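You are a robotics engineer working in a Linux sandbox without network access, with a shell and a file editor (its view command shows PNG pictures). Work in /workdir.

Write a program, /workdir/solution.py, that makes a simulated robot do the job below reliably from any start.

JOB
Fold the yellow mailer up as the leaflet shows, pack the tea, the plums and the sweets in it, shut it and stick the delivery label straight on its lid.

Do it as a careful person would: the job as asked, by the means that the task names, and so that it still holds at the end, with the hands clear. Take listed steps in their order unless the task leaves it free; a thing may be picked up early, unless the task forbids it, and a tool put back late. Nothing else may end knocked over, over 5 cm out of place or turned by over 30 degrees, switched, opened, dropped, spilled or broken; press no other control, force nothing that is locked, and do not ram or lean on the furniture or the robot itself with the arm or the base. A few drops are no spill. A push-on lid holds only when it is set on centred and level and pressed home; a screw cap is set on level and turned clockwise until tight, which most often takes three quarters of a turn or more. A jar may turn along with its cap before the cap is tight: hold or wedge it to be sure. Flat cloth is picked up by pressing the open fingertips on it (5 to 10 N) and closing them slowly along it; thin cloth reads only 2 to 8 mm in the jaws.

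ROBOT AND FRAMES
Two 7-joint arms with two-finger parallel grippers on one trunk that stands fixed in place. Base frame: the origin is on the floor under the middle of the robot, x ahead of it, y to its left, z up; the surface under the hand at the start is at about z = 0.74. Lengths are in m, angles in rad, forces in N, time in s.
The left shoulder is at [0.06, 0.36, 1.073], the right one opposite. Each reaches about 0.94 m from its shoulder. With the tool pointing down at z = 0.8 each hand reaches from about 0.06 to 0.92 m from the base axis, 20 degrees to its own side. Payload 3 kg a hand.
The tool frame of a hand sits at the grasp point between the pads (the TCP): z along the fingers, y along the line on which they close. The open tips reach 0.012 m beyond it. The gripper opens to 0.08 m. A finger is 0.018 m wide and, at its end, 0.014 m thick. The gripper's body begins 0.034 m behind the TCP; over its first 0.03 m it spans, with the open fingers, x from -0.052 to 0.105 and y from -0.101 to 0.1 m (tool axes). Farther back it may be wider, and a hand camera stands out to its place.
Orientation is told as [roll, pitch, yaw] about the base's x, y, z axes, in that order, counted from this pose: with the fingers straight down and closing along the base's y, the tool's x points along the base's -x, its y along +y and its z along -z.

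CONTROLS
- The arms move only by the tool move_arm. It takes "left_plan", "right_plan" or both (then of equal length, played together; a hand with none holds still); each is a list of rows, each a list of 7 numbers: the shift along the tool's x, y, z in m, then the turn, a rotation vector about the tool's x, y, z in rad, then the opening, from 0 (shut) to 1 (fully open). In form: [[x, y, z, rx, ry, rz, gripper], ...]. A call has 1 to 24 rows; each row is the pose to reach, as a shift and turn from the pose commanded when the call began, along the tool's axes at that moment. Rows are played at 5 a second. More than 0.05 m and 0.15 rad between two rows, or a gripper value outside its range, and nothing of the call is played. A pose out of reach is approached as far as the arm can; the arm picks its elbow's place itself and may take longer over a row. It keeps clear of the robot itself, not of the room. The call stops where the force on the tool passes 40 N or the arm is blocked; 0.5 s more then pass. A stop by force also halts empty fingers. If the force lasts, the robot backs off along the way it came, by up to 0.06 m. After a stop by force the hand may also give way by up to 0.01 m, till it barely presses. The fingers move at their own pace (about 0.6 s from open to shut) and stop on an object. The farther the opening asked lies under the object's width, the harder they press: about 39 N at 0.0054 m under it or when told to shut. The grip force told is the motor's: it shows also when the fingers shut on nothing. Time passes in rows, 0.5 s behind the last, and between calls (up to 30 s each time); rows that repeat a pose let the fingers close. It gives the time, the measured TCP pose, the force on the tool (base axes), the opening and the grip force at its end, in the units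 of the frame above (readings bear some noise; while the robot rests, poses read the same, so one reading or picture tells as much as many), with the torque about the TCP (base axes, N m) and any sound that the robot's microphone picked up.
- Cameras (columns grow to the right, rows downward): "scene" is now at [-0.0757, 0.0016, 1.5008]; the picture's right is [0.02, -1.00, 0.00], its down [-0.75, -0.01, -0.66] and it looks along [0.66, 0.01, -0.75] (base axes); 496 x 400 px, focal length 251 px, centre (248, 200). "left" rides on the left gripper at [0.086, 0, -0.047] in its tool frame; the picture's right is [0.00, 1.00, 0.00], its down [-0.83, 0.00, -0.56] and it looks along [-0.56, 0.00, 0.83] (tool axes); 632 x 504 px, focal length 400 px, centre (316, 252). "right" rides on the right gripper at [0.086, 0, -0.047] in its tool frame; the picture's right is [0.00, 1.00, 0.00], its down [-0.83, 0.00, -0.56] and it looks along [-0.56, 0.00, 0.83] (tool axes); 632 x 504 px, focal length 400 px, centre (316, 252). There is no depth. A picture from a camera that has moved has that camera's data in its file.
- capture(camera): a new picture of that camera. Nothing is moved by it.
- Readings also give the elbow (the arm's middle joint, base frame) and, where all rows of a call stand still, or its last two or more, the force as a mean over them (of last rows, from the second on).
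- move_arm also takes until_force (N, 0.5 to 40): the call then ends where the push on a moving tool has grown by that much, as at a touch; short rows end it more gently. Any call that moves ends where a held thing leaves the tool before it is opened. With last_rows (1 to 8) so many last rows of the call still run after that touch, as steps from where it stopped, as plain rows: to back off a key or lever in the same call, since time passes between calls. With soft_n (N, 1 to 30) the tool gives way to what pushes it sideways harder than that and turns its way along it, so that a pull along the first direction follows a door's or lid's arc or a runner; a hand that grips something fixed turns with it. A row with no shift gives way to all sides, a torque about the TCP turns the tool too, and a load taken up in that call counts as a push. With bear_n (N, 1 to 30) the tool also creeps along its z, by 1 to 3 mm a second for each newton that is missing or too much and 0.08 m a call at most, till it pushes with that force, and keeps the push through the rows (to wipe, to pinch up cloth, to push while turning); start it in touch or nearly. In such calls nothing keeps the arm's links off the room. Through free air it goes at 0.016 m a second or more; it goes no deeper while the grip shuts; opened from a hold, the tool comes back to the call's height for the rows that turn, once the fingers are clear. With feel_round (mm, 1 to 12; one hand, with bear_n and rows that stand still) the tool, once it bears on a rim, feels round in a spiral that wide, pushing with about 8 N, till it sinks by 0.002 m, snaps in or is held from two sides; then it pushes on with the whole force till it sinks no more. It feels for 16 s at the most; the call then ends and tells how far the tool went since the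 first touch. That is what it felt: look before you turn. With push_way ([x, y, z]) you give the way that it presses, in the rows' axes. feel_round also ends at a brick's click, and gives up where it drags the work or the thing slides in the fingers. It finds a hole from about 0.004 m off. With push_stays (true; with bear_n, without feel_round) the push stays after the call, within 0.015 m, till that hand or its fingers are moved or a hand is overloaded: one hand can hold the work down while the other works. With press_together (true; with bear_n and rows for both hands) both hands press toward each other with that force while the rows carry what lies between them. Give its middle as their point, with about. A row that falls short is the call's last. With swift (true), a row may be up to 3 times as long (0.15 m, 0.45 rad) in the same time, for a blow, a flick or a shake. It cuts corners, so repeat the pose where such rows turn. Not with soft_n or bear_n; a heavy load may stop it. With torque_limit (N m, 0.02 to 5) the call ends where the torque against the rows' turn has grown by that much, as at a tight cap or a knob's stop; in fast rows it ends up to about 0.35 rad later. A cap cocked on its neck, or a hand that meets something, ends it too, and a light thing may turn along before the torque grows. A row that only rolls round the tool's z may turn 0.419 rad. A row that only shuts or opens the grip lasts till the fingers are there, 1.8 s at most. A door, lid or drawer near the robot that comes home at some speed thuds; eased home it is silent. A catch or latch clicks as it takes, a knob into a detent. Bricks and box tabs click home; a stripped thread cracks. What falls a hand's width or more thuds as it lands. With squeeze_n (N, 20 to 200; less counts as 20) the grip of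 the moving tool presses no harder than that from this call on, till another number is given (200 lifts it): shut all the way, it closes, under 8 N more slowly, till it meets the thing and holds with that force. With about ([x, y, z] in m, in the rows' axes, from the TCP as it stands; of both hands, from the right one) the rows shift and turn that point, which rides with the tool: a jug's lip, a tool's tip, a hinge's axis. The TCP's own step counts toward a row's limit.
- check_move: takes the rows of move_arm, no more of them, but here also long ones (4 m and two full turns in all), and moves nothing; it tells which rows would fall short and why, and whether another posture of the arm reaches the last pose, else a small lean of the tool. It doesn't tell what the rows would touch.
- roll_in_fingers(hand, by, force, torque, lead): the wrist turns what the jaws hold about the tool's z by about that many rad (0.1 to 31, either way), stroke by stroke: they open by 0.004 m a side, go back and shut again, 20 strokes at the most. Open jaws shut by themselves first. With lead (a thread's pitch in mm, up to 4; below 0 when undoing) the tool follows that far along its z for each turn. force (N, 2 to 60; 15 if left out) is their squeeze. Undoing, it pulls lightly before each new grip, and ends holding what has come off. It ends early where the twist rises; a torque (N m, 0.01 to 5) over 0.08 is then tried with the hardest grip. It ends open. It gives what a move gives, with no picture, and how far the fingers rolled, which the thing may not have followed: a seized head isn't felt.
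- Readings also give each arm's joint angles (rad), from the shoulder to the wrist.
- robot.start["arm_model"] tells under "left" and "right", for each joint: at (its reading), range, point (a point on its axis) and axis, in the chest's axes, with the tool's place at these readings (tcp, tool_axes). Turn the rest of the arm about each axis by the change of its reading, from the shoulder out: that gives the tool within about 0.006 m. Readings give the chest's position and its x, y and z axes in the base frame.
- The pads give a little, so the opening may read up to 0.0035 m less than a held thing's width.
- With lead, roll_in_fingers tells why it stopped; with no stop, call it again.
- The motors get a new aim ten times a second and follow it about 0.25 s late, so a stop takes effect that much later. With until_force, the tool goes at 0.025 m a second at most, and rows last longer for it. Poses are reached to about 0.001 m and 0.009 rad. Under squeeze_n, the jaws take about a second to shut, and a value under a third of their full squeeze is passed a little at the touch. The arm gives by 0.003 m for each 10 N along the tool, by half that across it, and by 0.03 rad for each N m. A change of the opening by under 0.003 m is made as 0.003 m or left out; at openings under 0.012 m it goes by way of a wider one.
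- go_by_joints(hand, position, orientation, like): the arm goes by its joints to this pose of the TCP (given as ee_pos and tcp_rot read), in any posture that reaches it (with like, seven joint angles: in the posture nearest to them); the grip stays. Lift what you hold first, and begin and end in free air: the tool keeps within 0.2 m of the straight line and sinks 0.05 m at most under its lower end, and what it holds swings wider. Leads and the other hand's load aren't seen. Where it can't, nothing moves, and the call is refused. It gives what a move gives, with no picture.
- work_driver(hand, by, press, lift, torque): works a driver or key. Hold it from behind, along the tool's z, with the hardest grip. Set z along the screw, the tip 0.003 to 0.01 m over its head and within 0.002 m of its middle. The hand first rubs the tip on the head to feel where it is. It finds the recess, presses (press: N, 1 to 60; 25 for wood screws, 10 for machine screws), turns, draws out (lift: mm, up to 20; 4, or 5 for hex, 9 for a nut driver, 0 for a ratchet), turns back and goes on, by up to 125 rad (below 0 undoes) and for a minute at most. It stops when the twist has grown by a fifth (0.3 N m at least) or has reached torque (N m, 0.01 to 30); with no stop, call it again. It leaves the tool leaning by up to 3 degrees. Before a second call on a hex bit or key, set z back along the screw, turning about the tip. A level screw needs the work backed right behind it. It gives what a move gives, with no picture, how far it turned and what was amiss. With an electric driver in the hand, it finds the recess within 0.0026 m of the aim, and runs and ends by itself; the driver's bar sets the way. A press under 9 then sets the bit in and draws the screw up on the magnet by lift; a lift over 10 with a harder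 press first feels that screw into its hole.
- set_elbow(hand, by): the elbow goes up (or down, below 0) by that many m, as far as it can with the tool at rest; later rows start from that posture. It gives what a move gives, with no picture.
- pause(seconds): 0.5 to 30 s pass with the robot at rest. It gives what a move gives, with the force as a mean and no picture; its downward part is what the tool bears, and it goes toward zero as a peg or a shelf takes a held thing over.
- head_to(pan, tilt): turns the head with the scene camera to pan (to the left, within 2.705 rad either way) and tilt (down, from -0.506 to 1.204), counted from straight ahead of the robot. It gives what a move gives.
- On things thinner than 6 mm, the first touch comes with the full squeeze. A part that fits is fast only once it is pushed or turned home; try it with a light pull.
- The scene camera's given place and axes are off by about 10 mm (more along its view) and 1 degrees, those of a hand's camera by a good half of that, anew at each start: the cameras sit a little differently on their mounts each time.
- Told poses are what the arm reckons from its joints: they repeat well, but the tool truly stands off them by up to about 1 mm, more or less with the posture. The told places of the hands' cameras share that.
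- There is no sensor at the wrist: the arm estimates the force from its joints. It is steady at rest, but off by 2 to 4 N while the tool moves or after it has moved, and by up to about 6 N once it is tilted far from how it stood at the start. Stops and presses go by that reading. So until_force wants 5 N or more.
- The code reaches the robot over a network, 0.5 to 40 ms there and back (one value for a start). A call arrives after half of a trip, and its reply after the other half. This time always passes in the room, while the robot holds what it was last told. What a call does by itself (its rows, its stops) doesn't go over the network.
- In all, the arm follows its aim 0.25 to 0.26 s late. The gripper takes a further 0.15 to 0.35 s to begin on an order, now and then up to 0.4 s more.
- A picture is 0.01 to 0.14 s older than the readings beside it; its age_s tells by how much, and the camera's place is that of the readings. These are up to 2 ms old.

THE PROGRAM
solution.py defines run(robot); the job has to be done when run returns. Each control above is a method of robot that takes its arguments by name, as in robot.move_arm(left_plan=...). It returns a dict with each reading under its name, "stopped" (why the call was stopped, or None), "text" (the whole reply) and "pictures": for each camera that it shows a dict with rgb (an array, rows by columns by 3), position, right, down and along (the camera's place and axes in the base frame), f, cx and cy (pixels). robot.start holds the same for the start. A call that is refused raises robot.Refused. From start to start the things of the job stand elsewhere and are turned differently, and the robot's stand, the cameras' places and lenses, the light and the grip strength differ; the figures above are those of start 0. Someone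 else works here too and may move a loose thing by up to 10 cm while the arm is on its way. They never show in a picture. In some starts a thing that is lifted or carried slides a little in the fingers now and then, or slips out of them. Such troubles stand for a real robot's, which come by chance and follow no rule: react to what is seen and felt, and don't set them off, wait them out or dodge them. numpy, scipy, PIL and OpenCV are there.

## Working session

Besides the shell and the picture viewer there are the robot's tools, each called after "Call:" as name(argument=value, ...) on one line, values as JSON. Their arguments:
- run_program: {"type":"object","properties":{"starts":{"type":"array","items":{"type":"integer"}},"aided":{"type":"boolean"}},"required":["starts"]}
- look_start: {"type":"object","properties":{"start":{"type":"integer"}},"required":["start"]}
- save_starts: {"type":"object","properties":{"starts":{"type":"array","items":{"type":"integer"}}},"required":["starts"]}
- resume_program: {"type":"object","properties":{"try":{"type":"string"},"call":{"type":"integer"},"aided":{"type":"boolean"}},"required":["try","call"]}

Start 0 reads:
t: 0.0
left_ee_pos: [0.429, 0.3775, 1.0724]
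left_tcp_rot: [-0.002, 0.0, 0.0]
left_force: [0.0, 0.0, 0.0]
left_moment: [0.0, 0.0, 0.0]
left_opening: 0.0801
left_grip_force: 0.1
left_joint angles: [-0.101, -0.557, 0.051, 2.611, 0.031, 1.087, -0.073]
left_elbow: [-0.0359, 0.3461, 1.3849]
right_ee_pos: [0.5167, -0.1106, 1.0378]
right_tcp_rot: [0.0, 0.0, 0.0]
right_force: [0.0, 0.0, 0.0]
right_moment: [0.0, 0.0, 0.0]
right_opening: 0.0801
right_grip_force: 0.2
right_joint angles: [0.401, -0.045, 0.096, 2.213, 0.005, 0.974, 0.496]
right_elbow: [0.119, -0.326, 1.3921]
chest position: [-0.0, 0.0001, 1.0729]
chest axes: [[1.0, 0.0, 0.0], [0.0, 1.0, 0.0], [0.0, 0.0, 1.0]]
head pan, tilt: [0.019, 0.848]
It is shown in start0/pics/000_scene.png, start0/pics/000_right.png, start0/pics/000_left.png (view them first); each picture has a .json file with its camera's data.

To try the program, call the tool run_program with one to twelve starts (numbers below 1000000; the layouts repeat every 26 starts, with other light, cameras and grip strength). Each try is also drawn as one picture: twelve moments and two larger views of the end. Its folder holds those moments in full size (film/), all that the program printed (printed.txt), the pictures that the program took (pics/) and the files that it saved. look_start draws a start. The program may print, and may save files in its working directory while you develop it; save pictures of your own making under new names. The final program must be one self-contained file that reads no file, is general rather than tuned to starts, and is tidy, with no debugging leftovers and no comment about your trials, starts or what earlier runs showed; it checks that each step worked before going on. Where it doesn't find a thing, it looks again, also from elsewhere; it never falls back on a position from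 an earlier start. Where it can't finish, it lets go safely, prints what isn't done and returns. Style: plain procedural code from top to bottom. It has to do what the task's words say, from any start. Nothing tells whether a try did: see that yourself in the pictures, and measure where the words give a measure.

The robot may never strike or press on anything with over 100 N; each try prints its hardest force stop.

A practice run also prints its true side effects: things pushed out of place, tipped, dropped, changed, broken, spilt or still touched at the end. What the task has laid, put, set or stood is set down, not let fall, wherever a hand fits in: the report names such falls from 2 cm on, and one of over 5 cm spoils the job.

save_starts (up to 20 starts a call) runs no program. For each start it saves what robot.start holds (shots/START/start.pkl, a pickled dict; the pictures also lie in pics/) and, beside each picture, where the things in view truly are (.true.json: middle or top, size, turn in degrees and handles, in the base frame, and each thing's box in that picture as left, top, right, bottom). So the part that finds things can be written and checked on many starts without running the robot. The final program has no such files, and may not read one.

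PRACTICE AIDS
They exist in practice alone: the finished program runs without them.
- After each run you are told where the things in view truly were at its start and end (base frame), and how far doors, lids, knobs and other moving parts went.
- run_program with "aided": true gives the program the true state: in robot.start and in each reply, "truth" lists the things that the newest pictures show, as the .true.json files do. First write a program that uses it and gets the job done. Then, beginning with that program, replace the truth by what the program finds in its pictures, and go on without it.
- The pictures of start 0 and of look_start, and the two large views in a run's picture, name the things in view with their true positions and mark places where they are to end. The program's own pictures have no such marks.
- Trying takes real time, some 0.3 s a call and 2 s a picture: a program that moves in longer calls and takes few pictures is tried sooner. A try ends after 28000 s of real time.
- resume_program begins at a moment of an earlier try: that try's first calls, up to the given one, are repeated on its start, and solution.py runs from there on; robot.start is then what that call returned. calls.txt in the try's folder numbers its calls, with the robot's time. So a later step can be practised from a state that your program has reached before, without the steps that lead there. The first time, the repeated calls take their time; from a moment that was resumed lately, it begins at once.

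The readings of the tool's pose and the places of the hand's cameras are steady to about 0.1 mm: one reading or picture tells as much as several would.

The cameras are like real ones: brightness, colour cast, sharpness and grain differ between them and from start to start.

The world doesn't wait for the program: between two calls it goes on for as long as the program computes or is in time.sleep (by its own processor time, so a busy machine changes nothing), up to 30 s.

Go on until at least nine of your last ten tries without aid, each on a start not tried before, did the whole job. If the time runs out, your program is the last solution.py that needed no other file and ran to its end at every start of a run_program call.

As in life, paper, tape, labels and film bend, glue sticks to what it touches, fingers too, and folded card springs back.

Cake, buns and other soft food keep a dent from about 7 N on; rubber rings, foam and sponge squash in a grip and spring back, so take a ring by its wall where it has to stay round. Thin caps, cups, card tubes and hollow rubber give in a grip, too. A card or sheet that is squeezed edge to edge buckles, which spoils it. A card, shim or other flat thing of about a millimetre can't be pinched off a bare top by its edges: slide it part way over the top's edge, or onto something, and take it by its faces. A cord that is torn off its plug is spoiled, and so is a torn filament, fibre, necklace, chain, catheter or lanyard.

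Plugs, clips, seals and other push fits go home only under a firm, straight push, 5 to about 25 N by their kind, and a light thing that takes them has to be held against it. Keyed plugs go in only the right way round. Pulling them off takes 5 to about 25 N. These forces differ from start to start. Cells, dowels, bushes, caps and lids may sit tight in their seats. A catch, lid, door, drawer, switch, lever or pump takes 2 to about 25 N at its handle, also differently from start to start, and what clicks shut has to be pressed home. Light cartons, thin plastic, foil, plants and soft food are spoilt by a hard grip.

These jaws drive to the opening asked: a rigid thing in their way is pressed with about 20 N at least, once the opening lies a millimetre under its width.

```bash
cd /workdir; ls -laR . | head -50; for f in start0/pics/*.json; do echo $f; cat $f; echo; done
```

```text
.:
total 16
drwxr-xr-x  4 agent agent 4096 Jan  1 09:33 .
drwxr-xr-x 22 root  root  4096 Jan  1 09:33 ..
drwxr-xr-x  2 agent agent 4096 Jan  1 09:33 pics
drwxr-xr-x  3 agent agent 4096 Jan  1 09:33 start0

./pics:
total 8
drwxr-xr-x 2 agent agent 4096 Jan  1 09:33 .
drwxr-xr-x 4 agent agent 4096 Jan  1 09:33 ..

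./start0:
total 12
drwxr-xr-x 3 agent agent 4096 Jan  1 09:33 .
drwxr-xr-x 4 agent agent 4096 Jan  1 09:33 ..
drwxr-xr-x 2 agent agent 4096 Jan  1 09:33 pics

./start0/pics:
total 1056
drwxr-xr-x 2 agent agent   4096 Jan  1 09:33 .
drwxr-xr-x 3 agent agent   4096 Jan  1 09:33 ..
-rw-r--r-- 1 agent agent    197 Jan  1  1970 000_left.json
-rw-r--r-- 1 agent agent 359019 Jan  1  1970 000_left.png
-rw-r--r-- 1 agent agent    196 Jan  1  1970 000_right.json
-rw-r--r-- 1 agent agent 405769 Jan  1  1970 000_right.png
-rw-r--r-- 1 agent agent    199 Jan  1  1970 000_scene.json
-rw-r--r-- 1 agent agent 287761 Jan  1  1970 000_scene.png
start0/pics/000_left.json
{"position": [0.3436, 0.3781, 1.1197], "right": [-0.0012, 1.0, -0.0033], "down": [0.8264, 0.0028, 0.5631], "along": [0.5631, -0.0021, -0.8264], "f": 400.5, "cx": 316.0, "cy": 252.0, "age_s": 0.043}
start0/pics/000_right.json
{"position": [0.4301, -0.11, 1.0855], "right": [-0.0008, 1.0, -0.0019], "down": [0.8262, 0.0017, 0.5633], "along": [0.5633, -0.0011, -0.8262], "f": 400.5, "cx": 316.0, "cy": 252.0, "age_s": 0.036}
start0/pics/000_scene.json
{"position": [-0.0757, 0.0016, 1.5008], "right": [0.0184, -0.9998, 0.0], "down": [-0.7497, -0.0138, -0.6616], "along": [0.6615, 0.0122, -0.7499], "f": 251.0, "cx": 248.0, "cy": 200.0, "age_s": 0.041}
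```

View /workdir/start0/pics/000_scene.png

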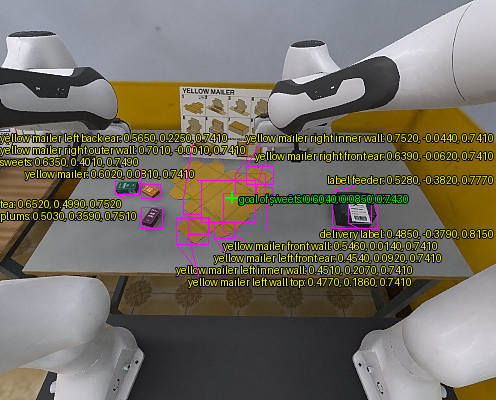

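View /workdir/start0/pics/000_right.png

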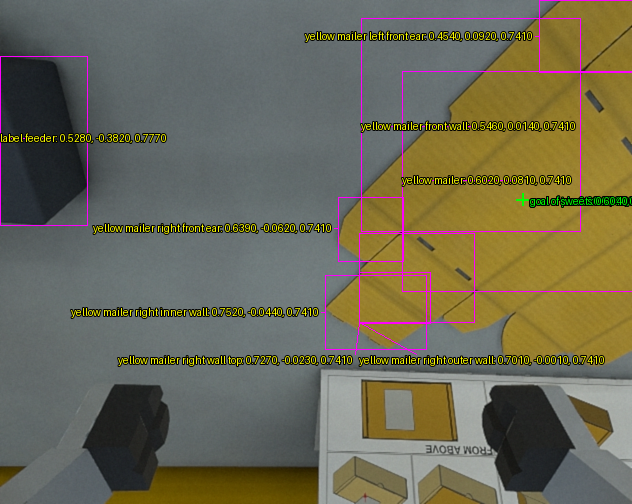

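View /workdir/start0/pics/000_left.png

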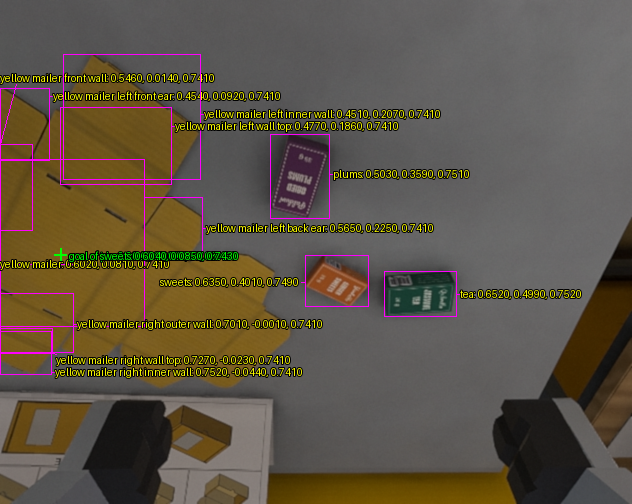

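Call:
save_starts(starts=[0,1,2,3,4,5,6,7,8,9,10,11,12,13,14,15,16,17,18,19])

```text
shots/0: start.pkl, pics/000_scene.true.json, pics/000_right.true.json, pics/000_left.true.json
shots/1: start.pkl, pics/000_scene.true.json, pics/000_right.true.json, pics/000_left.true.json
shots/2: start.pkl, pics/000_scene.true.json, pics/000_right.true.json, pics/000_left.true.json
shots/3: start.pkl, pics/000_scene.true.json, pics/000_right.true.json, pics/000_left.true.json
shots/4: start.pkl, pics/000_scene.true.json, pics/000_right.true.json, pics/000_left.true.json
shots/5: start.pkl, pics/000_scene.true.json, pics/000_right.true.json, pics/000_left.true.json
shots/6: start.pkl, pics/000_scene.true.json, pics/000_right.true.json, pics/000_left.true.json
shots/7: start.pkl, pics/000_scene.true.json, pics/000_right.true.json, pics/000_left.true.json
shots/8: start.pkl, pics/000_scene.true.json, pics/000_right.true.json, pics/000_left.true.json
shots/9: start.pkl, pics/000_scene.true.json, pics/000_right.true.json, pics/000_left.true.json
shots/10: start.pkl, pics/000_scene.true.json, pics/000_right.true.json, pics/000_left.true.json
shots/11: start.pkl, pics/000_scene.true.json, pics/000_right.true.json, pics/000_left.true.json
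shots/12: start.pkl, pics/000_scene.true.json, pics/000_right.true.json, pics/000_left.true.json
shots/13: start.pkl, pics/000_scene.true.json, pics/000_right.true.json, pics/000_left.true.json
shots/14: start.pkl, pics/000_scene.true.json, pics/000_right.true.json, pics/000_left.true.json
shots/15: start.pkl, pics/000_scene.true.json, pics/000_right.true.json, pics/000_left.true.json
shots/16: start.pkl, pics/000_scene.true.json, pics/000_right.true.json, pics/000_left.true.json
shots/17: start.pkl, pics/000_scene.true.json, pics/000_right.true.json, pics/000_left.true.json
shots/18: start.pkl, pics/000_scene.true.json, pics/000_right.true.json, pics/000_left.true.json
shots/19: start.pkl, pics/000_scene.true.json, pics/000_right.true.json, pics/000_left.true.json
```

Call:
save_starts(starts=[20,21,22,23,24,25])

```text
shots/20: start.pkl, pics/000_scene.true.json, pics/000_right.true.json, pics/000_left.true.json
shots/21: start.pkl, pics/000_scene.true.json, pics/000_right.true.json, pics/000_left.true.json
shots/22: start.pkl, pics/000_scene.true.json, pics/000_right.true.json, pics/000_left.true.json
shots/23: start.pkl, pics/000_scene.true.json, pics/000_right.true.json, pics/000_left.true.json
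shots/24: start.pkl, pics/000_scene.true.json, pics/000_right.true.json, pics/000_left.true.json
shots/25: start.pkl, pics/000_scene.true.json, pics/000_right.true.json, pics/000_left.true.json
```

```bash
cd /workdir; nproc; free -g; python3 -c "import cv2, scipy, numpy; print(cv2.__version__, scipy.__version__, numpy.__version__)"; python3 --version; pip list 2>/dev/null | head -50
```

```text
2
               total        used        free      shared  buff/cache   available
Mem:               3           0           3           0           0           3
Swap:              0           0           0
4.12.0 1.16.1 2.3.5
Python 3.13.15
```

```bash
cd /workdir; ls -R shots/0; cat shots/0/pics/000_scene.true.json; echo; python3 -c "
import pickle
d=pickle.load(open('shots/0/start.pkl','rb'))
for k,v in d.items():
    if k=='pictures':
        print({c:{kk:(vv.shape if hasattr(vv,'shape') else vv) for kk,vv in p.items()} for c,p in v.items()})
    else: print(k,':',v)
"
```

```text
shots/0:
pics
start.pkl

shots/0/pics:
000_left.json
000_left.png
000_left.true.json
000_right.json
000_right.png
000_right.true.json
000_scene.json
000_scene.png
000_scene.true.json
{"time_s": 0.0, "things": [{"name": "yellow mailer", "centre": [0.602, 0.081, 0.741], "size": [0.196, 0.115, 0.003], "yaw": -40.0, "tilt": 0, "foot_top_z": [0.74, 0.743], "box": [201, 180, 255, 222]}, {"name": "tea", "centre": [0.652, 0.499, 0.752], "size": [0.044, 0.078, 0.024], "yaw": 5.0, "tilt": 0, "foot_top_z": [0.74, 0.764], "box": [115, 181, 139, 194]}, {"name": "yellow mailer inside", "top": [0.604, 0.085, 0.743], "size": [0.152, 0.088], "yaw": -40.0}, {"name": "plums", "centre": [0.503, 0.359, 0.751], "size": [0.04, 0.072, 0.022], "yaw": -106.0, "tilt": 0, "foot_top_z": [0.74, 0.762], "box": [141, 207, 162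, 228]}, {"name": "sweets", "centre": [0.635, 0.401, 0.749], "size": [0.04, 0.064, 0.018], "yaw": -31.0, "tilt": 0, "foot_top_z": [0.74, 0.758], "box": [141, 184, 160, 198]}, {"name": "delivery label", "centre": [0.485, -0.379, 0.815], "size": [0.06, 0.08, 0.0], "yaw": -95.0, "tilt": 0, "foot_top_z": [0.815, 0.816], "box": [348, 203, 371, 223]}, {"name": "yellow mailer front wall", "centre": [0.546, 0.014, 0.741], "moves": "turns", "axis": [-0.77, 0.64, 0.0], "pivot": [0.565, 0.037, 0.741], "now": 0.0, "shut_open": [90.0, 0.0], "box": [223, 193, 267, 231]}, {"name": "yellow mailer right front ear", "centre": [0.639, -0.062, 0.741], "handles": [[0.656, -0.072, 0.741]], "moves": "turns", "axis": [-0.64, -0.77, 0.0], "pivot": [0.618, -0.047, 0.741], "now": -0.0, "shut_open": [90.0, 0.0], "box": [256, 187, 272, 200]}, {"name": "yellow mailer left front ear", "centre": [0.454, 0.092, 0.741], "handles": [[0.441, 0.108, 0.741]], "moves": "turns", "axis": [0.64, 0.77, 0.0], "pivot": [0.472, 0.074, 0.741], "now": -0.0, "shut_open": [90.0, 0.0], "box": [214, 222, 234, 238]}, {"name": "yellow mailer right outer wall", "centre": [0.701, -0.001, 0.741], "moves": "turns", "axis": [-0.64, -0.77, 0.0], "pivot": [0.677, 0.018, 0.741], "now": -0.0, "shut_open": [90.0, 0.0], "box": [235, 173, 265, 193]}, {"name": "yellow mailer left inner wall", "centre": [0.451, 0.207, 0.741], "handles": [[0.434, 0.222, 0.741]], "moves": "turns", "axis": [0.64, 0.77, 0.0], "pivot": [0.475, 0.188, 0.741], "now": 0.0, "shut_open": [90.0, 0.0], "box": [176, 218, 208, 244]}, {"name": "yellow mailer right wall top", "centre": [0.727, -0.023, 0.741], "moves": "turns", "axis": [-0.64, -0.77, 0.0], "pivot": [0.724, -0.021, 0.741], "now": 0.0, "shut_open": [90.0, 0.0]}, {"name": "label feeder", "centre": [0.528, -0.382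, 0.777], "size": [0.12, 0.118, 0.075], "yaw": -95.0, "tilt": 0, "foot_top_z": [0.74, 0.815], "box": [332, 191, 377, 228]}, {"name": "yellow mailer right inner wall", "centre": [0.752, -0.044, 0.741], "handles": [[0.769, -0.059, 0.741]], "moves": "turns", "axis": [-0.64, -0.77, 0.0], "pivot": [0.729, -0.025, 0.741], "now": 0.0, "shut_open": [90.0, 0.0], "box": [246, 166, 273, 184]}, {"name": "yellow mailer left wall top", "centre": [0.477, 0.186, 0.741], "moves": "turns", "axis": [0.64, 0.77, 0.0], "pivot": [0.48, 0.184, 0.741], "now": 0.0, "shut_open": [90.0, 0.0], "box": [188, 217, 209, 234]}, {"name": "yellow mailer left back ear", "centre": [0.565, 0.225, 0.741], "handles": [[0.547, 0.235, 0.741]], "moves": "turns", "axis": [0.64, 0.77, 0.0], "pivot": [0.586, 0.21, 0.741], "now": 0.0, "shut_open": [90.0, 0.0], "box": [183, 199, 201, 214]}]}
stopped : None
text : t: 0.0
left_ee_pos: [0.429, 0.3775, 1.0724]
left_tcp_rot: [-0.002, 0.0, 0.0]
left_force: [0.0, 0.0, 0.0]
left_moment: [0.0, 0.0, 0.0]
left_opening: 0.0801
left_grip_force: 0.1
left_joint angles: [-0.101, -0.557, 0.051, 2.611, 0.031, 1.087, -0.073]
left_elbow: [-0.0359, 0.3461, 1.3849]
right_ee_pos: [0.5167, -0.1106, 1.0378]
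right_tcp_rot: [0.0, 0.0, 0.0]
right_force: [0.0, 0.0, 0.0]
right_moment: [0.0, 0.0, 0.0]
right_opening: 0.0801
right_grip_force: 0.2
right_joint angles: [0.401, -0.045, 0.096, 2.213, 0.005, 0.974, 0.496]
right_elbow: [0.119, -0.326, 1.3921]
chest position: [-0.0, 0.0001, 1.0729]
chest axes: [[1.0, 0.0, 0.0], [0.0, 1.0, 0.0], [0.0, 0.0, 1.0]]
head pan, tilt: [0.019, 0.848]
t : 0.0
left_ee_pos : [0.429, 0.3775, 1.0724]
left_tcp_rot : [-0.002, 0.0, 0.0]
left_force : [0.0, 0.0, 0.0]
left_moment : [0.0, 0.0, 0.0]
left_opening : 0.0801
left_grip_force : 0.1
left_joint angles : [-0.101, -0.557, 0.051, 2.611, 0.031, 1.087, -0.073]
left_elbow : [-0.0359, 0.3461, 1.3849]
right_ee_pos : [0.5167, -0.1106, 1.0378]
right_tcp_rot : [0.0, 0.0, 0.0]
right_force : [0.0, 0.0, 0.0]
right_moment : [0.0, 0.0, 0.0]
right_opening : 0.0801
right_grip_force : 0.2
right_joint angles : [0.401, -0.045, 0.096, 2.213, 0.005, 0.974, 0.496]
right_elbow : [0.119, -0.326, 1.3921]
chest position : [-0.0, 0.0001, 1.0729]
chest axes : [[1.0, 0.0, 0.0], [0.0, 1.0, 0.0], [0.0, 0.0, 1.0]]
head pan, tilt : [0.019, 0.848]
{'scene': {'position': (3,), 'right': (3,), 'down': (3,), 'along': (3,), 'f': 251.0, 'cx': 248.0, 'cy': 200.0, 'age_s': 0.041, 'rgb': (400, 496, 3)}, 'right': {'position': (3,), 'right': (3,), 'down': (3,), 'along': (3,), 'f': 400.5, 'cx': 316.0, 'cy': 252.0, 'age_s': 0.036, 'rgb': (504, 632, 3)}, 'left': {'position': (3,), 'right': (3,), 'down': (3,), 'along': (3,), 'f': 400.5, 'cx': 316.0, 'cy': 252.0, 'age_s': 0.043, 'rgb': (504, 632, 3)}}
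arm_model : {'left': {'at': [-0.1014, -0.55711, 0.04992, 2.61101, 0.03124, 1.08734, -0.0733], 'range': [[-2.86234, 2.86234], [-1.72788, 1.72788], [-2.86234, 2.86234], [0.10472, 3.03687], [-2.86234, 2.86234], [-0.57596, 3.12414], [-3.64774, 2.07694]], 'point': [[0.06, 0.36, 0.0], [0.06, 0.36, 0.0], [-0.1062, 0.3431, 0.2682], [-0.0362, 0.3461, 0.3118], [0.3413, 0.3711, 0.2063], [0.3413, 0.3711, 0.2063], [0.4291, 0.3775, 0.0993]], 'axis': [[0.0, 0.0, -1.0], [-0.1012, 0.9949, 0.0], [0.526, 0.0535, -0.8488], [-0.0589, 0.9979, 0.0264], [-0.8831, -0.0644, 0.4648], [-0.0734, 0.9973, -0.0012], [-0.0002, 0.0012, 1.0]], 'slides': [False, False, False, False, False, False, False], 'tcp': [0.4291, 0.3774, -0.0007], 'tool_axes': [[-1.0, -0.0002, -0.0002], [-0.0002, 1.0, -0.0012], [0.0002, -0.0012, -1.0]]}, 'right': {'at': [0.40212, -0.04468, 0.09687, 2.21238, 0.00541, 0.97337, 0.4962], 'range': [[-2.86234, 2.86234], [-1.72788, 1.72788], [-2.86234, 2.86234], [0.10472, 3.03687], [-2.86234, 2.86234], [-0.57596, 3.12414], [-3.64774, 2.07694]], 'point': [[0.06, -0.36, 0.0], [0.06, -0.36, 0.0], [0.047, -0.3655, 0.3157], [0.1194, -0.3261, 0.3194], [0.4393, -0.1525, 0.1717], [0.4393, -0.1525, 0.1717], [0.5167, -0.1106, 0.0648]], 'axis': [[0.0, 0.0, 1.0], [-0.3914, 0.9202, 0.0], [-0.0412, -0.0175, 0.999], [-0.4784, 0.8781, -0.0043], [0.7274, 0.3936, -0.5621], [-0.4758, 0.8796, 0.0001], [0.0003, 0.0003, -1.0]], 'slides': [False, False, False, False, False, False, False], 'tcp': [0.5167, -0.1106, -0.0352], 'tool_axes': [[-1.0, 0.0004, -0.0003], [0.0004, 1.0, 0.0003], [0.0003, 0.0003, -1.0]]}}
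```

```bash
cd /workdir; cat > summ.py <<'E'
import json,glob,pickle
import numpy as np
for s in range(26):
    T={}
    for c in ['scene','left','right']:
        for t in json.load(open(f'shots/{s}/pics/000_{c}.true.json'))['things']:
            T[t['name']]=t
    d=pickle.load(open(f'shots/{s}/start.pkl','rb'))
    print(s, 'L',d['left_ee_pos'],'R',d['right_ee_pos'],d['head pan, tilt'], d['chest position'])
    for n in T:
        if 'moves' in T[n]: continue
        t=T[n]
        print('    ',n,t.get('centre',t.get('top')),t['size'],t['yaw'])
E
python3 summ.py; python3 - <<'E'
import json
names=set()
for s in range(26):
    for c in ['scene','left','right']:
        for t in json.load(open(f'/workdir/shots/{s}/pics/000_{c}.true.json'))['things']:
            names.add(t['name'])
print(sorted(names))
E
```

```text
0 L [0.429, 0.3775, 1.0724] R [0.5167, -0.1106, 1.0378] [0.019, 0.848] [-0.0, 0.0001, 1.0729]
     yellow mailer [0.602, 0.081, 0.741] [0.196, 0.115, 0.003] -40.0
     tea [0.652, 0.499, 0.752] [0.044, 0.078, 0.024] 5.0
     yellow mailer inside [0.604, 0.085, 0.743] [0.152, 0.088] -40.0
     plums [0.503, 0.359, 0.751] [0.04, 0.072, 0.022] -106.0
     sweets [0.635, 0.401, 0.749] [0.04, 0.064, 0.018] -31.0
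     delivery label [0.485, -0.379, 0.815] [0.06, 0.08, 0.0] -95.0
     label feeder [0.528, -0.382, 0.777] [0.12, 0.118, 0.075] -95.0
1 L [0.5969, 0.3375, 1.0647] R [0.5651, -0.1898, 1.0794] [-0.096, 0.759] [-0.0, -0.0001, 1.073]
     yellow mailer [0.476, -0.002, 0.741] [0.196, 0.115, 0.003] -68.0
     tea [0.777, 0.216, 0.752] [0.044, 0.078, 0.024] 145.0
     yellow mailer inside [0.48, 0.0, 0.743] [0.152, 0.088] -68.0
     plums [0.676, 0.196, 0.751] [0.04, 0.072, 0.022] 94.0
     sweets [0.591, 0.323, 0.749] [0.04, 0.064, 0.018] 145.0
     delivery label [0.664, -0.417, 0.815] [0.06, 0.08, 0.0] -76.0
     label feeder [0.706, -0.406, 0.777] [0.12, 0.118, 0.075] -76.0
2 L [0.508, 0.325, 1.0376] R [0.6405, -0.1979, 1.068] [0.058, 0.85] [-0.0, -0.0003, 1.073]
     yellow mailer [0.528, -0.043, 0.741] [0.196, 0.115, 0.003] -104.0
     tea [0.733, 0.33, 0.752] [0.044, 0.078, 0.024] -66.0
     yellow mailer inside [0.532, -0.044, 0.743] [0.152, 0.088] -104.0
     plums [0.501, 0.236, 0.751] [0.04, 0.072, 0.022] 81.0
     sweets [0.589, 0.349, 0.749] [0.04, 0.064, 0.018] -41.0
     delivery label [0.684, -0.313, 0.815] [0.06, 0.08, 0.0] -88.0
     label feeder [0.726, -0.312, 0.777] [0.12, 0.118, 0.075] -88.0
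3 L [0.4287, 0.5171, 0.9765] R [0.6219, 0.0085, 1.0231] [0.105, 0.955] [-0.0, 0.0, 1.073]
     yellow mailer [0.382, 0.125, 0.741] [0.196, 0.115, 0.003] -122.0
     tea [0.569, 0.54, 0.752] [0.044, 0.078, 0.024] 124.0
     yellow mailer inside [0.385, 0.123, 0.743] [0.152, 0.088] -122.0
     plums [0.309, 0.339, 0.751] [0.04, 0.072, 0.022] 44.0
     sweets [0.428, 0.414, 0.749] [0.04, 0.064, 0.018] 96.0
     delivery label [0.412, -0.296, 0.815] [0.06, 0.08, 0.0] -99.0
     leaflet [0.838, 0.005, 0.873] [0.42, 0.193, 0.265] -109.0
4 L [0.4607, 0.4248, 0.9968] R [0.5483, -0.0188, 1.0504] [0.194, 0.916] [-0.0, 0.0001, 1.0729]
     yellow mailer [0.381, 0.141, 0.741] [0.196, 0.115, 0.003] -100.0
     tea [0.581, 0.484, 0.752] [0.044, 0.078, 0.024] 65.0
     yellow mailer inside [0.385, 0.14, 0.743] [0.152, 0.088] -100.0
     plums [0.619, 0.298, 0.751] [0.04, 0.072, 0.022] -51.0
     sweets [0.444, 0.474, 0.749] [0.04, 0.064, 0.018] 31.0
     delivery label [0.479, -0.214, 0.815] [0.06, 0.08, 0.0] -125.0
5 L [0.5668, 0.3373, 1.0575] R [0.6396, -0.1181, 1.0008] [0.042, 0.829] [-0.0001, 0.0001, 1.0731]
     yellow mailer [0.532, 0.042, 0.741] [0.196, 0.115, 0.003] -116.0
     tea [0.606, 0.463, 0.752] [0.044, 0.078, 0.024] 131.0
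     yellow mailer inside [0.535, 0.04, 0.743] [0.152, 0.088] -116.0
     plums [0.504, 0.319, 0.751] [0.04, 0.072, 0.022] -164.0
     sweets [0.665, 0.309, 0.749] [0.04, 0.064, 0.018] -138.0
     delivery label [0.741, -0.333, 0.815] [0.06, 0.08, 0.0] -77.0
     label feeder [0.783, -0.324, 0.777] [0.12, 0.118, 0.075] -77.0
6 L [0.4829, 0.4351, 1.0648] R [0.6387, -0.0351, 1.0532] [0.143, 0.86] [-0.0001, 0.0, 1.0731]
     yellow mailer [0.479, 0.103, 0.741] [0.196, 0.115, 0.003] -109.0
     tea [0.709, 0.447, 0.752] [0.044, 0.078, 0.024] 112.0
     yellow mailer inside [0.483, 0.102, 0.743] [0.152, 0.088] -109.0
     plums [0.511, 0.381, 0.751] [0.04, 0.072, 0.022] 112.0
     sweets [0.675, 0.349, 0.749] [0.04, 0.064, 0.018] -43.0
     delivery label [0.64, -0.239, 0.815] [0.06, 0.08, 0.0] -89.0
     label feeder [0.683, -0.239, 0.777] [0.12, 0.118, 0.075] -89.0
     leaflet [0.919, 0.063, 0.873] [0.42, 0.193, 0.265] -75.0
7 L [0.5622, 0.2962, 1.0471] R [0.6397, -0.2089, 1.026] [-0.103, 0.911] [-0.0001, 0.0001, 1.073]
     yellow mailer [0.483, -0.07, 0.741] [0.196, 0.115, 0.003] -92.0
     tea [0.6, 0.191, 0.752] [0.044, 0.078, 0.024] 150.0
     yellow mailer inside [0.487, -0.07, 0.743] [0.152, 0.088] -92.0
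     plums [0.604, 0.305, 0.751] [0.04, 0.072, 0.022] 93.0
     sweets [0.434, 0.243, 0.749] [0.04, 0.064, 0.018] 127.0
     delivery label [0.54, -0.504, 0.815] [0.06, 0.08, 0.0] -68.0
8 L [0.603, 0.2321, 0.9834] R [0.5288, -0.1847, 0.9939] [-0.056, 0.909] [-0.0001, -0.0001, 1.073]
     yellow mailer [0.391, -0.046, 0.741] [0.196, 0.115, 0.003] -86.0
     tea [0.548, 0.181, 0.752] [0.044, 0.078, 0.024] -66.0
     yellow mailer inside [0.395, -0.045, 0.743] [0.152, 0.088] -86.0
     plums [0.53, 0.301, 0.751] [0.04, 0.072, 0.022] 154.0
     sweets [0.663, 0.198, 0.749] [0.04, 0.064, 0.018] -20.0
     delivery label [0.514, -0.402, 0.815] [0.06, 0.08, 0.0] -69.0
     label feeder [0.554, -0.386, 0.777] [0.12, 0.118, 0.075] -69.0
9 L [0.4616, 0.3451, 1.0086] R [0.6333, -0.1964, 0.9811] [0.014, 0.918] [-0.0, 0.0001, 1.0728]
     yellow mailer [0.377, 0.015, 0.741] [0.196, 0.115, 0.003] -92.0
     tea [0.65, 0.205, 0.752] [0.044, 0.078, 0.024] 146.0
     yellow mailer inside [0.381, 0.014, 0.743] [0.152, 0.088] -92.0
     plums [0.494, 0.244, 0.751] [0.04, 0.072, 0.022] 18.0
     sweets [0.529, 0.383, 0.749] [0.04, 0.064, 0.018] -38.0
     delivery label [0.579, -0.371, 0.815] [0.06, 0.08, 0.0] -106.0
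     label feeder [0.621, -0.383, 0.777] [0.12, 0.118, 0.075] -106.0
10 L [0.4426, 0.3832, 1.0587] R [0.5058, -0.131, 1.0255] [0.065, 0.885] [-0.0001, 0.0, 1.0729]
     yellow mailer [0.539, 0.039, 0.741] [0.196, 0.115, 0.003] 131.0
     tea [0.676, 0.331, 0.752] [0.044, 0.078, 0.024] -56.0
     yellow mailer inside [0.536, 0.036, 0.743] [0.152, 0.088] 131.0
     plums [0.455, 0.452, 0.751] [0.04, 0.072, 0.022] -52.0
     sweets [0.387, 0.308, 0.749] [0.04, 0.064, 0.018] -126.0
     delivery label [0.488, -0.322, 0.815] [0.06, 0.08, 0.0] -120.0
     label feeder [0.525, -0.343, 0.777] [0.12, 0.118, 0.075] -120.0
11 L [0.3911, 0.3967, 1.0056] R [0.6711, 0.009, 1.0166] [0.065, 1.038] [0.0001, 0.0, 1.0731]
     yellow mailer [0.477, 0.037, 0.741] [0.196, 0.115, 0.003] -5.0
     tea [0.606, 0.427, 0.752] [0.044, 0.078, 0.024] 107.0
     yellow mailer inside [0.478, 0.041, 0.743] [0.152, 0.088] -5.0
     plums [0.432, 0.382, 0.751] [0.04, 0.072, 0.022] 36.0
     sweets [0.439, 0.477, 0.749] [0.04, 0.064, 0.018] -82.0
     delivery label [0.474, -0.246, 0.815] [0.06, 0.08, 0.0] -98.0
     leaflet [0.884, -0.029, 0.873] [0.42, 0.193, 0.265] -87.0
12 L [0.5532, 0.2222, 0.9823] R [0.6437, -0.2558, 0.9821] [-0.024, 0.834] [0.0001, -0.0001, 1.0729]
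     yellow mailer [0.612, -0.054, 0.741] [0.196, 0.115, 0.003] 80.0
     tea [0.471, 0.28, 0.752] [0.044, 0.078, 0.024] -9.0
     yellow mailer inside [0.608, -0.054, 0.743] [0.152, 0.088] 80.0
     plums [0.495, 0.19, 0.751] [0.04, 0.072, 0.022] 83.0
     sweets [0.594, 0.286, 0.749] [0.04, 0.064, 0.018] -129.0
     delivery label [0.646, -0.343, 0.815] [0.06, 0.08, 0.0] -112.0
     label feeder [0.686, -0.359, 0.777] [0.12, 0.118, 0.075] -112.0
13 L [0.4131, 0.4102, 1.031] R [0.5142, 0.0169, 0.9828] [0.202, 0.972] [-0.0001, 0.0001, 1.0732]
     yellow mailer [0.51, 0.083, 0.741] [0.196, 0.115, 0.003] -41.0
     tea [0.64, 0.419, 0.752] [0.044, 0.078, 0.024] 91.0
     yellow mailer inside [0.512, 0.086, 0.743] [0.152, 0.088] -41.0
     plums [0.429, 0.463, 0.751] [0.04, 0.072, 0.022] -69.0
     sweets [0.723, 0.489, 0.749] [0.04, 0.064, 0.018] -166.0
     delivery label [0.455, -0.315, 0.815] [0.06, 0.08, 0.0] -72.0
14 L [0.448, 0.3276, 1.0351] R [0.6574, -0.1925, 1.0289] [-0.003, 0.894] [-0.0001, -0.0001, 1.0729]
     yellow mailer [0.586, -0.004, 0.741] [0.196, 0.115, 0.003] -12.0
     tea [0.605, 0.339, 0.752] [0.044, 0.078, 0.024] 104.0
     yellow mailer inside [0.586, 0.0, 0.743] [0.152, 0.088] -12.0
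     plums [0.594, 0.431, 0.751] [0.04, 0.072, 0.022] -55.0
     sweets [0.401, 0.226, 0.749] [0.04, 0.064, 0.018] 57.0
     delivery label [0.599, -0.348, 0.815] [0.06, 0.08, 0.0] -59.0
     label feeder [0.636, -0.326, 0.777] [0.12, 0.118, 0.075] -59.0
15 L [0.6179, 0.2786, 1.0647] R [0.4627, -0.2449, 1.0139] [-0.194, 0.846] [0.0001, 0.0001, 1.0731]
     yellow mailer [0.609, -0.11, 0.741] [0.196, 0.115, 0.003] -44.0
     tea [0.726, 0.251, 0.752] [0.044, 0.078, 0.024] 62.0
     yellow mailer inside [0.612, -0.107, 0.743] [0.152, 0.088] -44.0
     plums [0.503, 0.144, 0.751] [0.04, 0.072, 0.022] 53.0
     sweets [0.607, 0.185, 0.749] [0.04, 0.064, 0.018] -176.0
     delivery label [0.461, -0.5, 0.815] [0.06, 0.08, 0.0] -68.0
     label feeder [0.501, -0.484, 0.777] [0.12, 0.118, 0.075] -68.0
16 L [0.4176, 0.4411, 1.0559] R [0.4851, -0.0141, 1.065] [0.117, 0.883] [0.0001, -0.0, 1.073]
     yellow mailer [0.401, 0.136, 0.741] [0.196, 0.115, 0.003] -110.0
     tea [0.562, 0.379, 0.752] [0.044, 0.078, 0.024] -129.0
     yellow mailer inside [0.405, 0.134, 0.743] [0.152, 0.088] -110.0
     plums [0.488, 0.54, 0.751] [0.04, 0.072, 0.022] -101.0
     sweets [0.373, 0.371, 0.749] [0.04, 0.064, 0.018] -26.0
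     delivery label [0.537, -0.215, 0.815] [0.06, 0.08, 0.0] -123.0
17 L [0.4247, 0.4697, 1.0501] R [0.5551, 0.0268, 1.0155] [0.162, 0.873] [-0.0001, -0.0, 1.0729]
     yellow mailer [0.4, 0.154, 0.741] [0.196, 0.115, 0.003] -102.0
     tea [0.542, 0.492, 0.752] [0.044, 0.078, 0.024] -177.0
     yellow mailer inside [0.404, 0.153, 0.743] [0.152, 0.088] -102.0
     plums [0.387, 0.509, 0.751] [0.04, 0.072, 0.022] 171.0
     sweets [0.637, 0.388, 0.749] [0.04, 0.064, 0.018] -130.0
     delivery label [0.423, -0.104, 0.815] [0.06, 0.08, 0.0] -121.0
     label feeder [0.459, -0.126, 0.777] [0.12, 0.118, 0.075] -121.0
18 L [0.5129, 0.2858, 0.982] R [0.6287, -0.2519, 1.0076] [0.075, 0.941] [-0.0001, -0.0, 1.073]
     yellow mailer [0.451, -0.092, 0.741] [0.196, 0.115, 0.003] -7.0
     tea [0.604, 0.25, 0.752] [0.044, 0.078, 0.024] -108.0
     yellow mailer inside [0.451, -0.088, 0.743] [0.152, 0.088] -7.0
     plums [0.384, 0.438, 0.751] [0.04, 0.072, 0.022] -92.0
     sweets [0.307, 0.25, 0.749] [0.04, 0.064, 0.018] -113.0
     delivery label [0.57, -0.345, 0.815] [0.06, 0.08, 0.0] -116.0
     label feeder [0.608, -0.364, 0.777] [0.12, 0.118, 0.075] -116.0
19 L [0.534, 0.2942, 1.0623] R [0.64, -0.0995, 1.0793] [0.01, 0.883] [-0.0001, -0.0, 1.0729]
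     yellow mailer [0.465, -0.028, 0.741] [0.196, 0.115, 0.003] -21.0
     tea [0.754, 0.251, 0.752] [0.044, 0.078, 0.024] 4.0
     yellow mailer inside [0.466, -0.025, 0.743] [0.152, 0.088] -21.0
     plums [0.486, 0.389, 0.751] [0.04, 0.072, 0.022] -47.0
     sweets [0.369, 0.36, 0.749] [0.04, 0.064, 0.018] -176.0
     delivery label [0.535, -0.358, 0.815] [0.06, 0.08, 0.0] -75.0
     leaflet [0.927, -0.045, 0.873] [0.42, 0.193, 0.265] -87.0
20 L [0.5138, 0.1758, 0.9928] R [0.5317, -0.2872, 1.0657] [-0.136, 0.848] [0.0001, 0.0, 1.073]
     yellow mailer [0.565, -0.143, 0.741] [0.196, 0.115, 0.003] 90.0
     tea [0.772, 0.109, 0.752] [0.044, 0.078, 0.024] -4.0
     yellow mailer inside [0.561, -0.143, 0.743] [0.152, 0.088] 90.0
     plums [0.557, 0.331, 0.751] [0.04, 0.072, 0.022] 87.0
     sweets [0.522, 0.212, 0.749] [0.04, 0.064, 0.018] -122.0
     delivery label [0.531, -0.468, 0.815] [0.06, 0.08, 0.0] -75.0
     label feeder [0.572, -0.457, 0.777] [0.12, 0.118, 0.075] -75.0
21 L [0.4838, 0.484, 1.0142] R [0.5775, -0.0157, 1.0792] [-0.007, 0.883] [-0.0001, 0.0, 1.0731]
     yellow mailer [0.566, 0.152, 0.741] [0.196, 0.115, 0.003] 157.0
     tea [0.65, 0.349, 0.752] [0.044, 0.078, 0.024] -155.0
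     yellow mailer inside [0.565, 0.148, 0.743] [0.152, 0.088] 157.0
     plums [0.45, 0.43, 0.751] [0.04, 0.072, 0.022] -172.0
     sweets [0.639, 0.448, 0.749] [0.04, 0.064, 0.018] -1.0
     delivery label [0.434, -0.322, 0.815] [0.06, 0.08, 0.0] -125.0
22 L [0.3935, 0.4174, 1.0038] R [0.5358, 0.0296, 1.0626] [0.155, 0.906] [0.0, -0.0, 1.0732]
     yellow mailer [0.46, 0.097, 0.741] [0.196, 0.115, 0.003] -97.0
     tea [0.634, 0.433, 0.752] [0.044, 0.078, 0.024] 60.0
     yellow mailer inside [0.463, 0.096, 0.743] [0.152, 0.088] -97.0
     plums [0.319, 0.364, 0.751] [0.04, 0.072, 0.022] 56.0
     sweets [0.55, 0.552, 0.749] [0.04, 0.064, 0.018] 24.0
     delivery label [0.541, -0.235, 0.815] [0.06, 0.08, 0.0] -77.0
23 L [0.4695, 0.3936, 1.005] R [0.4088, -0.0376, 1.0831] [0.227, 0.812] [-0.0001, 0.0, 1.0731]
     yellow mailer [0.539, 0.122, 0.741] [0.196, 0.115, 0.003] -74.0
     tea [0.6, 0.364, 0.752] [0.044, 0.078, 0.024] 102.0
     yellow mailer inside [0.543, 0.123, 0.743] [0.152, 0.088] -74.0
     plums [0.543, 0.462, 0.751] [0.04, 0.072, 0.022] 142.0
     sweets [0.755, 0.51, 0.749] [0.04, 0.064, 0.018] -38.0
     delivery label [0.69, -0.156, 0.815] [0.06, 0.08, 0.0] -58.0
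24 L [0.5759, 0.2111, 1.0511] R [0.6412, -0.2451, 1.0234] [-0.049, 0.817] [0.0001, -0.0, 1.073]
     yellow mailer [0.565, -0.158, 0.741] [0.196, 0.115, 0.003] 109.0
     tea [0.815, 0.336, 0.752] [0.044, 0.078, 0.024] 160.0
     yellow mailer inside [0.562, -0.16, 0.743] [0.152, 0.088] 109.0
     plums [0.65, 0.196, 0.751] [0.04, 0.072, 0.022] 94.0
     sweets [0.627, 0.314, 0.749] [0.04, 0.064, 0.018] -113.0
     delivery label [0.735, -0.409, 0.815] [0.06, 0.08, 0.0] -111.0
     label feeder [0.775, -0.424, 0.777] [0.12, 0.118, 0.075] -111.0
25 L [0.53, 0.2692, 1.0437] R [0.6123, -0.1096, 1.081] [-0.033, 0.942] [-0.0002, -0.0, 1.0729]
     yellow mailer [0.395, -0.03, 0.741] [0.196, 0.115, 0.003] -87.0
     tea [0.576, 0.188, 0.752] [0.044, 0.078, 0.024] 10.0
     yellow mailer inside [0.399, -0.03, 0.743] [0.152, 0.088] -87.0
     plums [0.552, 0.408, 0.751] [0.04, 0.072, 0.022] 95.0
     sweets [0.429, 0.304, 0.749] [0.04, 0.064, 0.018] 4.0
     delivery label [0.455, -0.39, 0.815] [0.06, 0.08, 0.0] -63.0
     leaflet [0.835, -0.015, 0.873] [0.42, 0.193, 0.265] -71.0
['delivery label', 'label feeder', 'leaflet', 'plums', 'sweets', 'tea', 'yellow mailer', 'yellow mailer back wall', 'yellow mailer front wall', 'yellow mailer inside', 'yellow mailer left back ear', 'yellow mailer left front ear', 'yellow mailer left inner wall', 'yellow mailer left lid wing', 'yellow mailer left outer wall', 'yellow mailer left wall top', 'yellow mailer lid', 'yellow mailer right back ear', 'yellow mailer right front ear', 'yellow mailer right inner wall', 'yellow mailer right lid wing', 'yellow mailer right outer wall', 'yellow mailer right wall top', 'yellow mailer tuck flap']
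```

```bash
cd /workdir; python3 - <<'E'
from PIL import Image
W=Image.new('RGB',(496*4,400*3))
for i in range(12):
    W.paste(Image.open(f'shots/{i}/pics/000_scene.png'),((i%4)*496,(i//4)*400))
W.save('m1.png')
E
```

```text
(no output)
```

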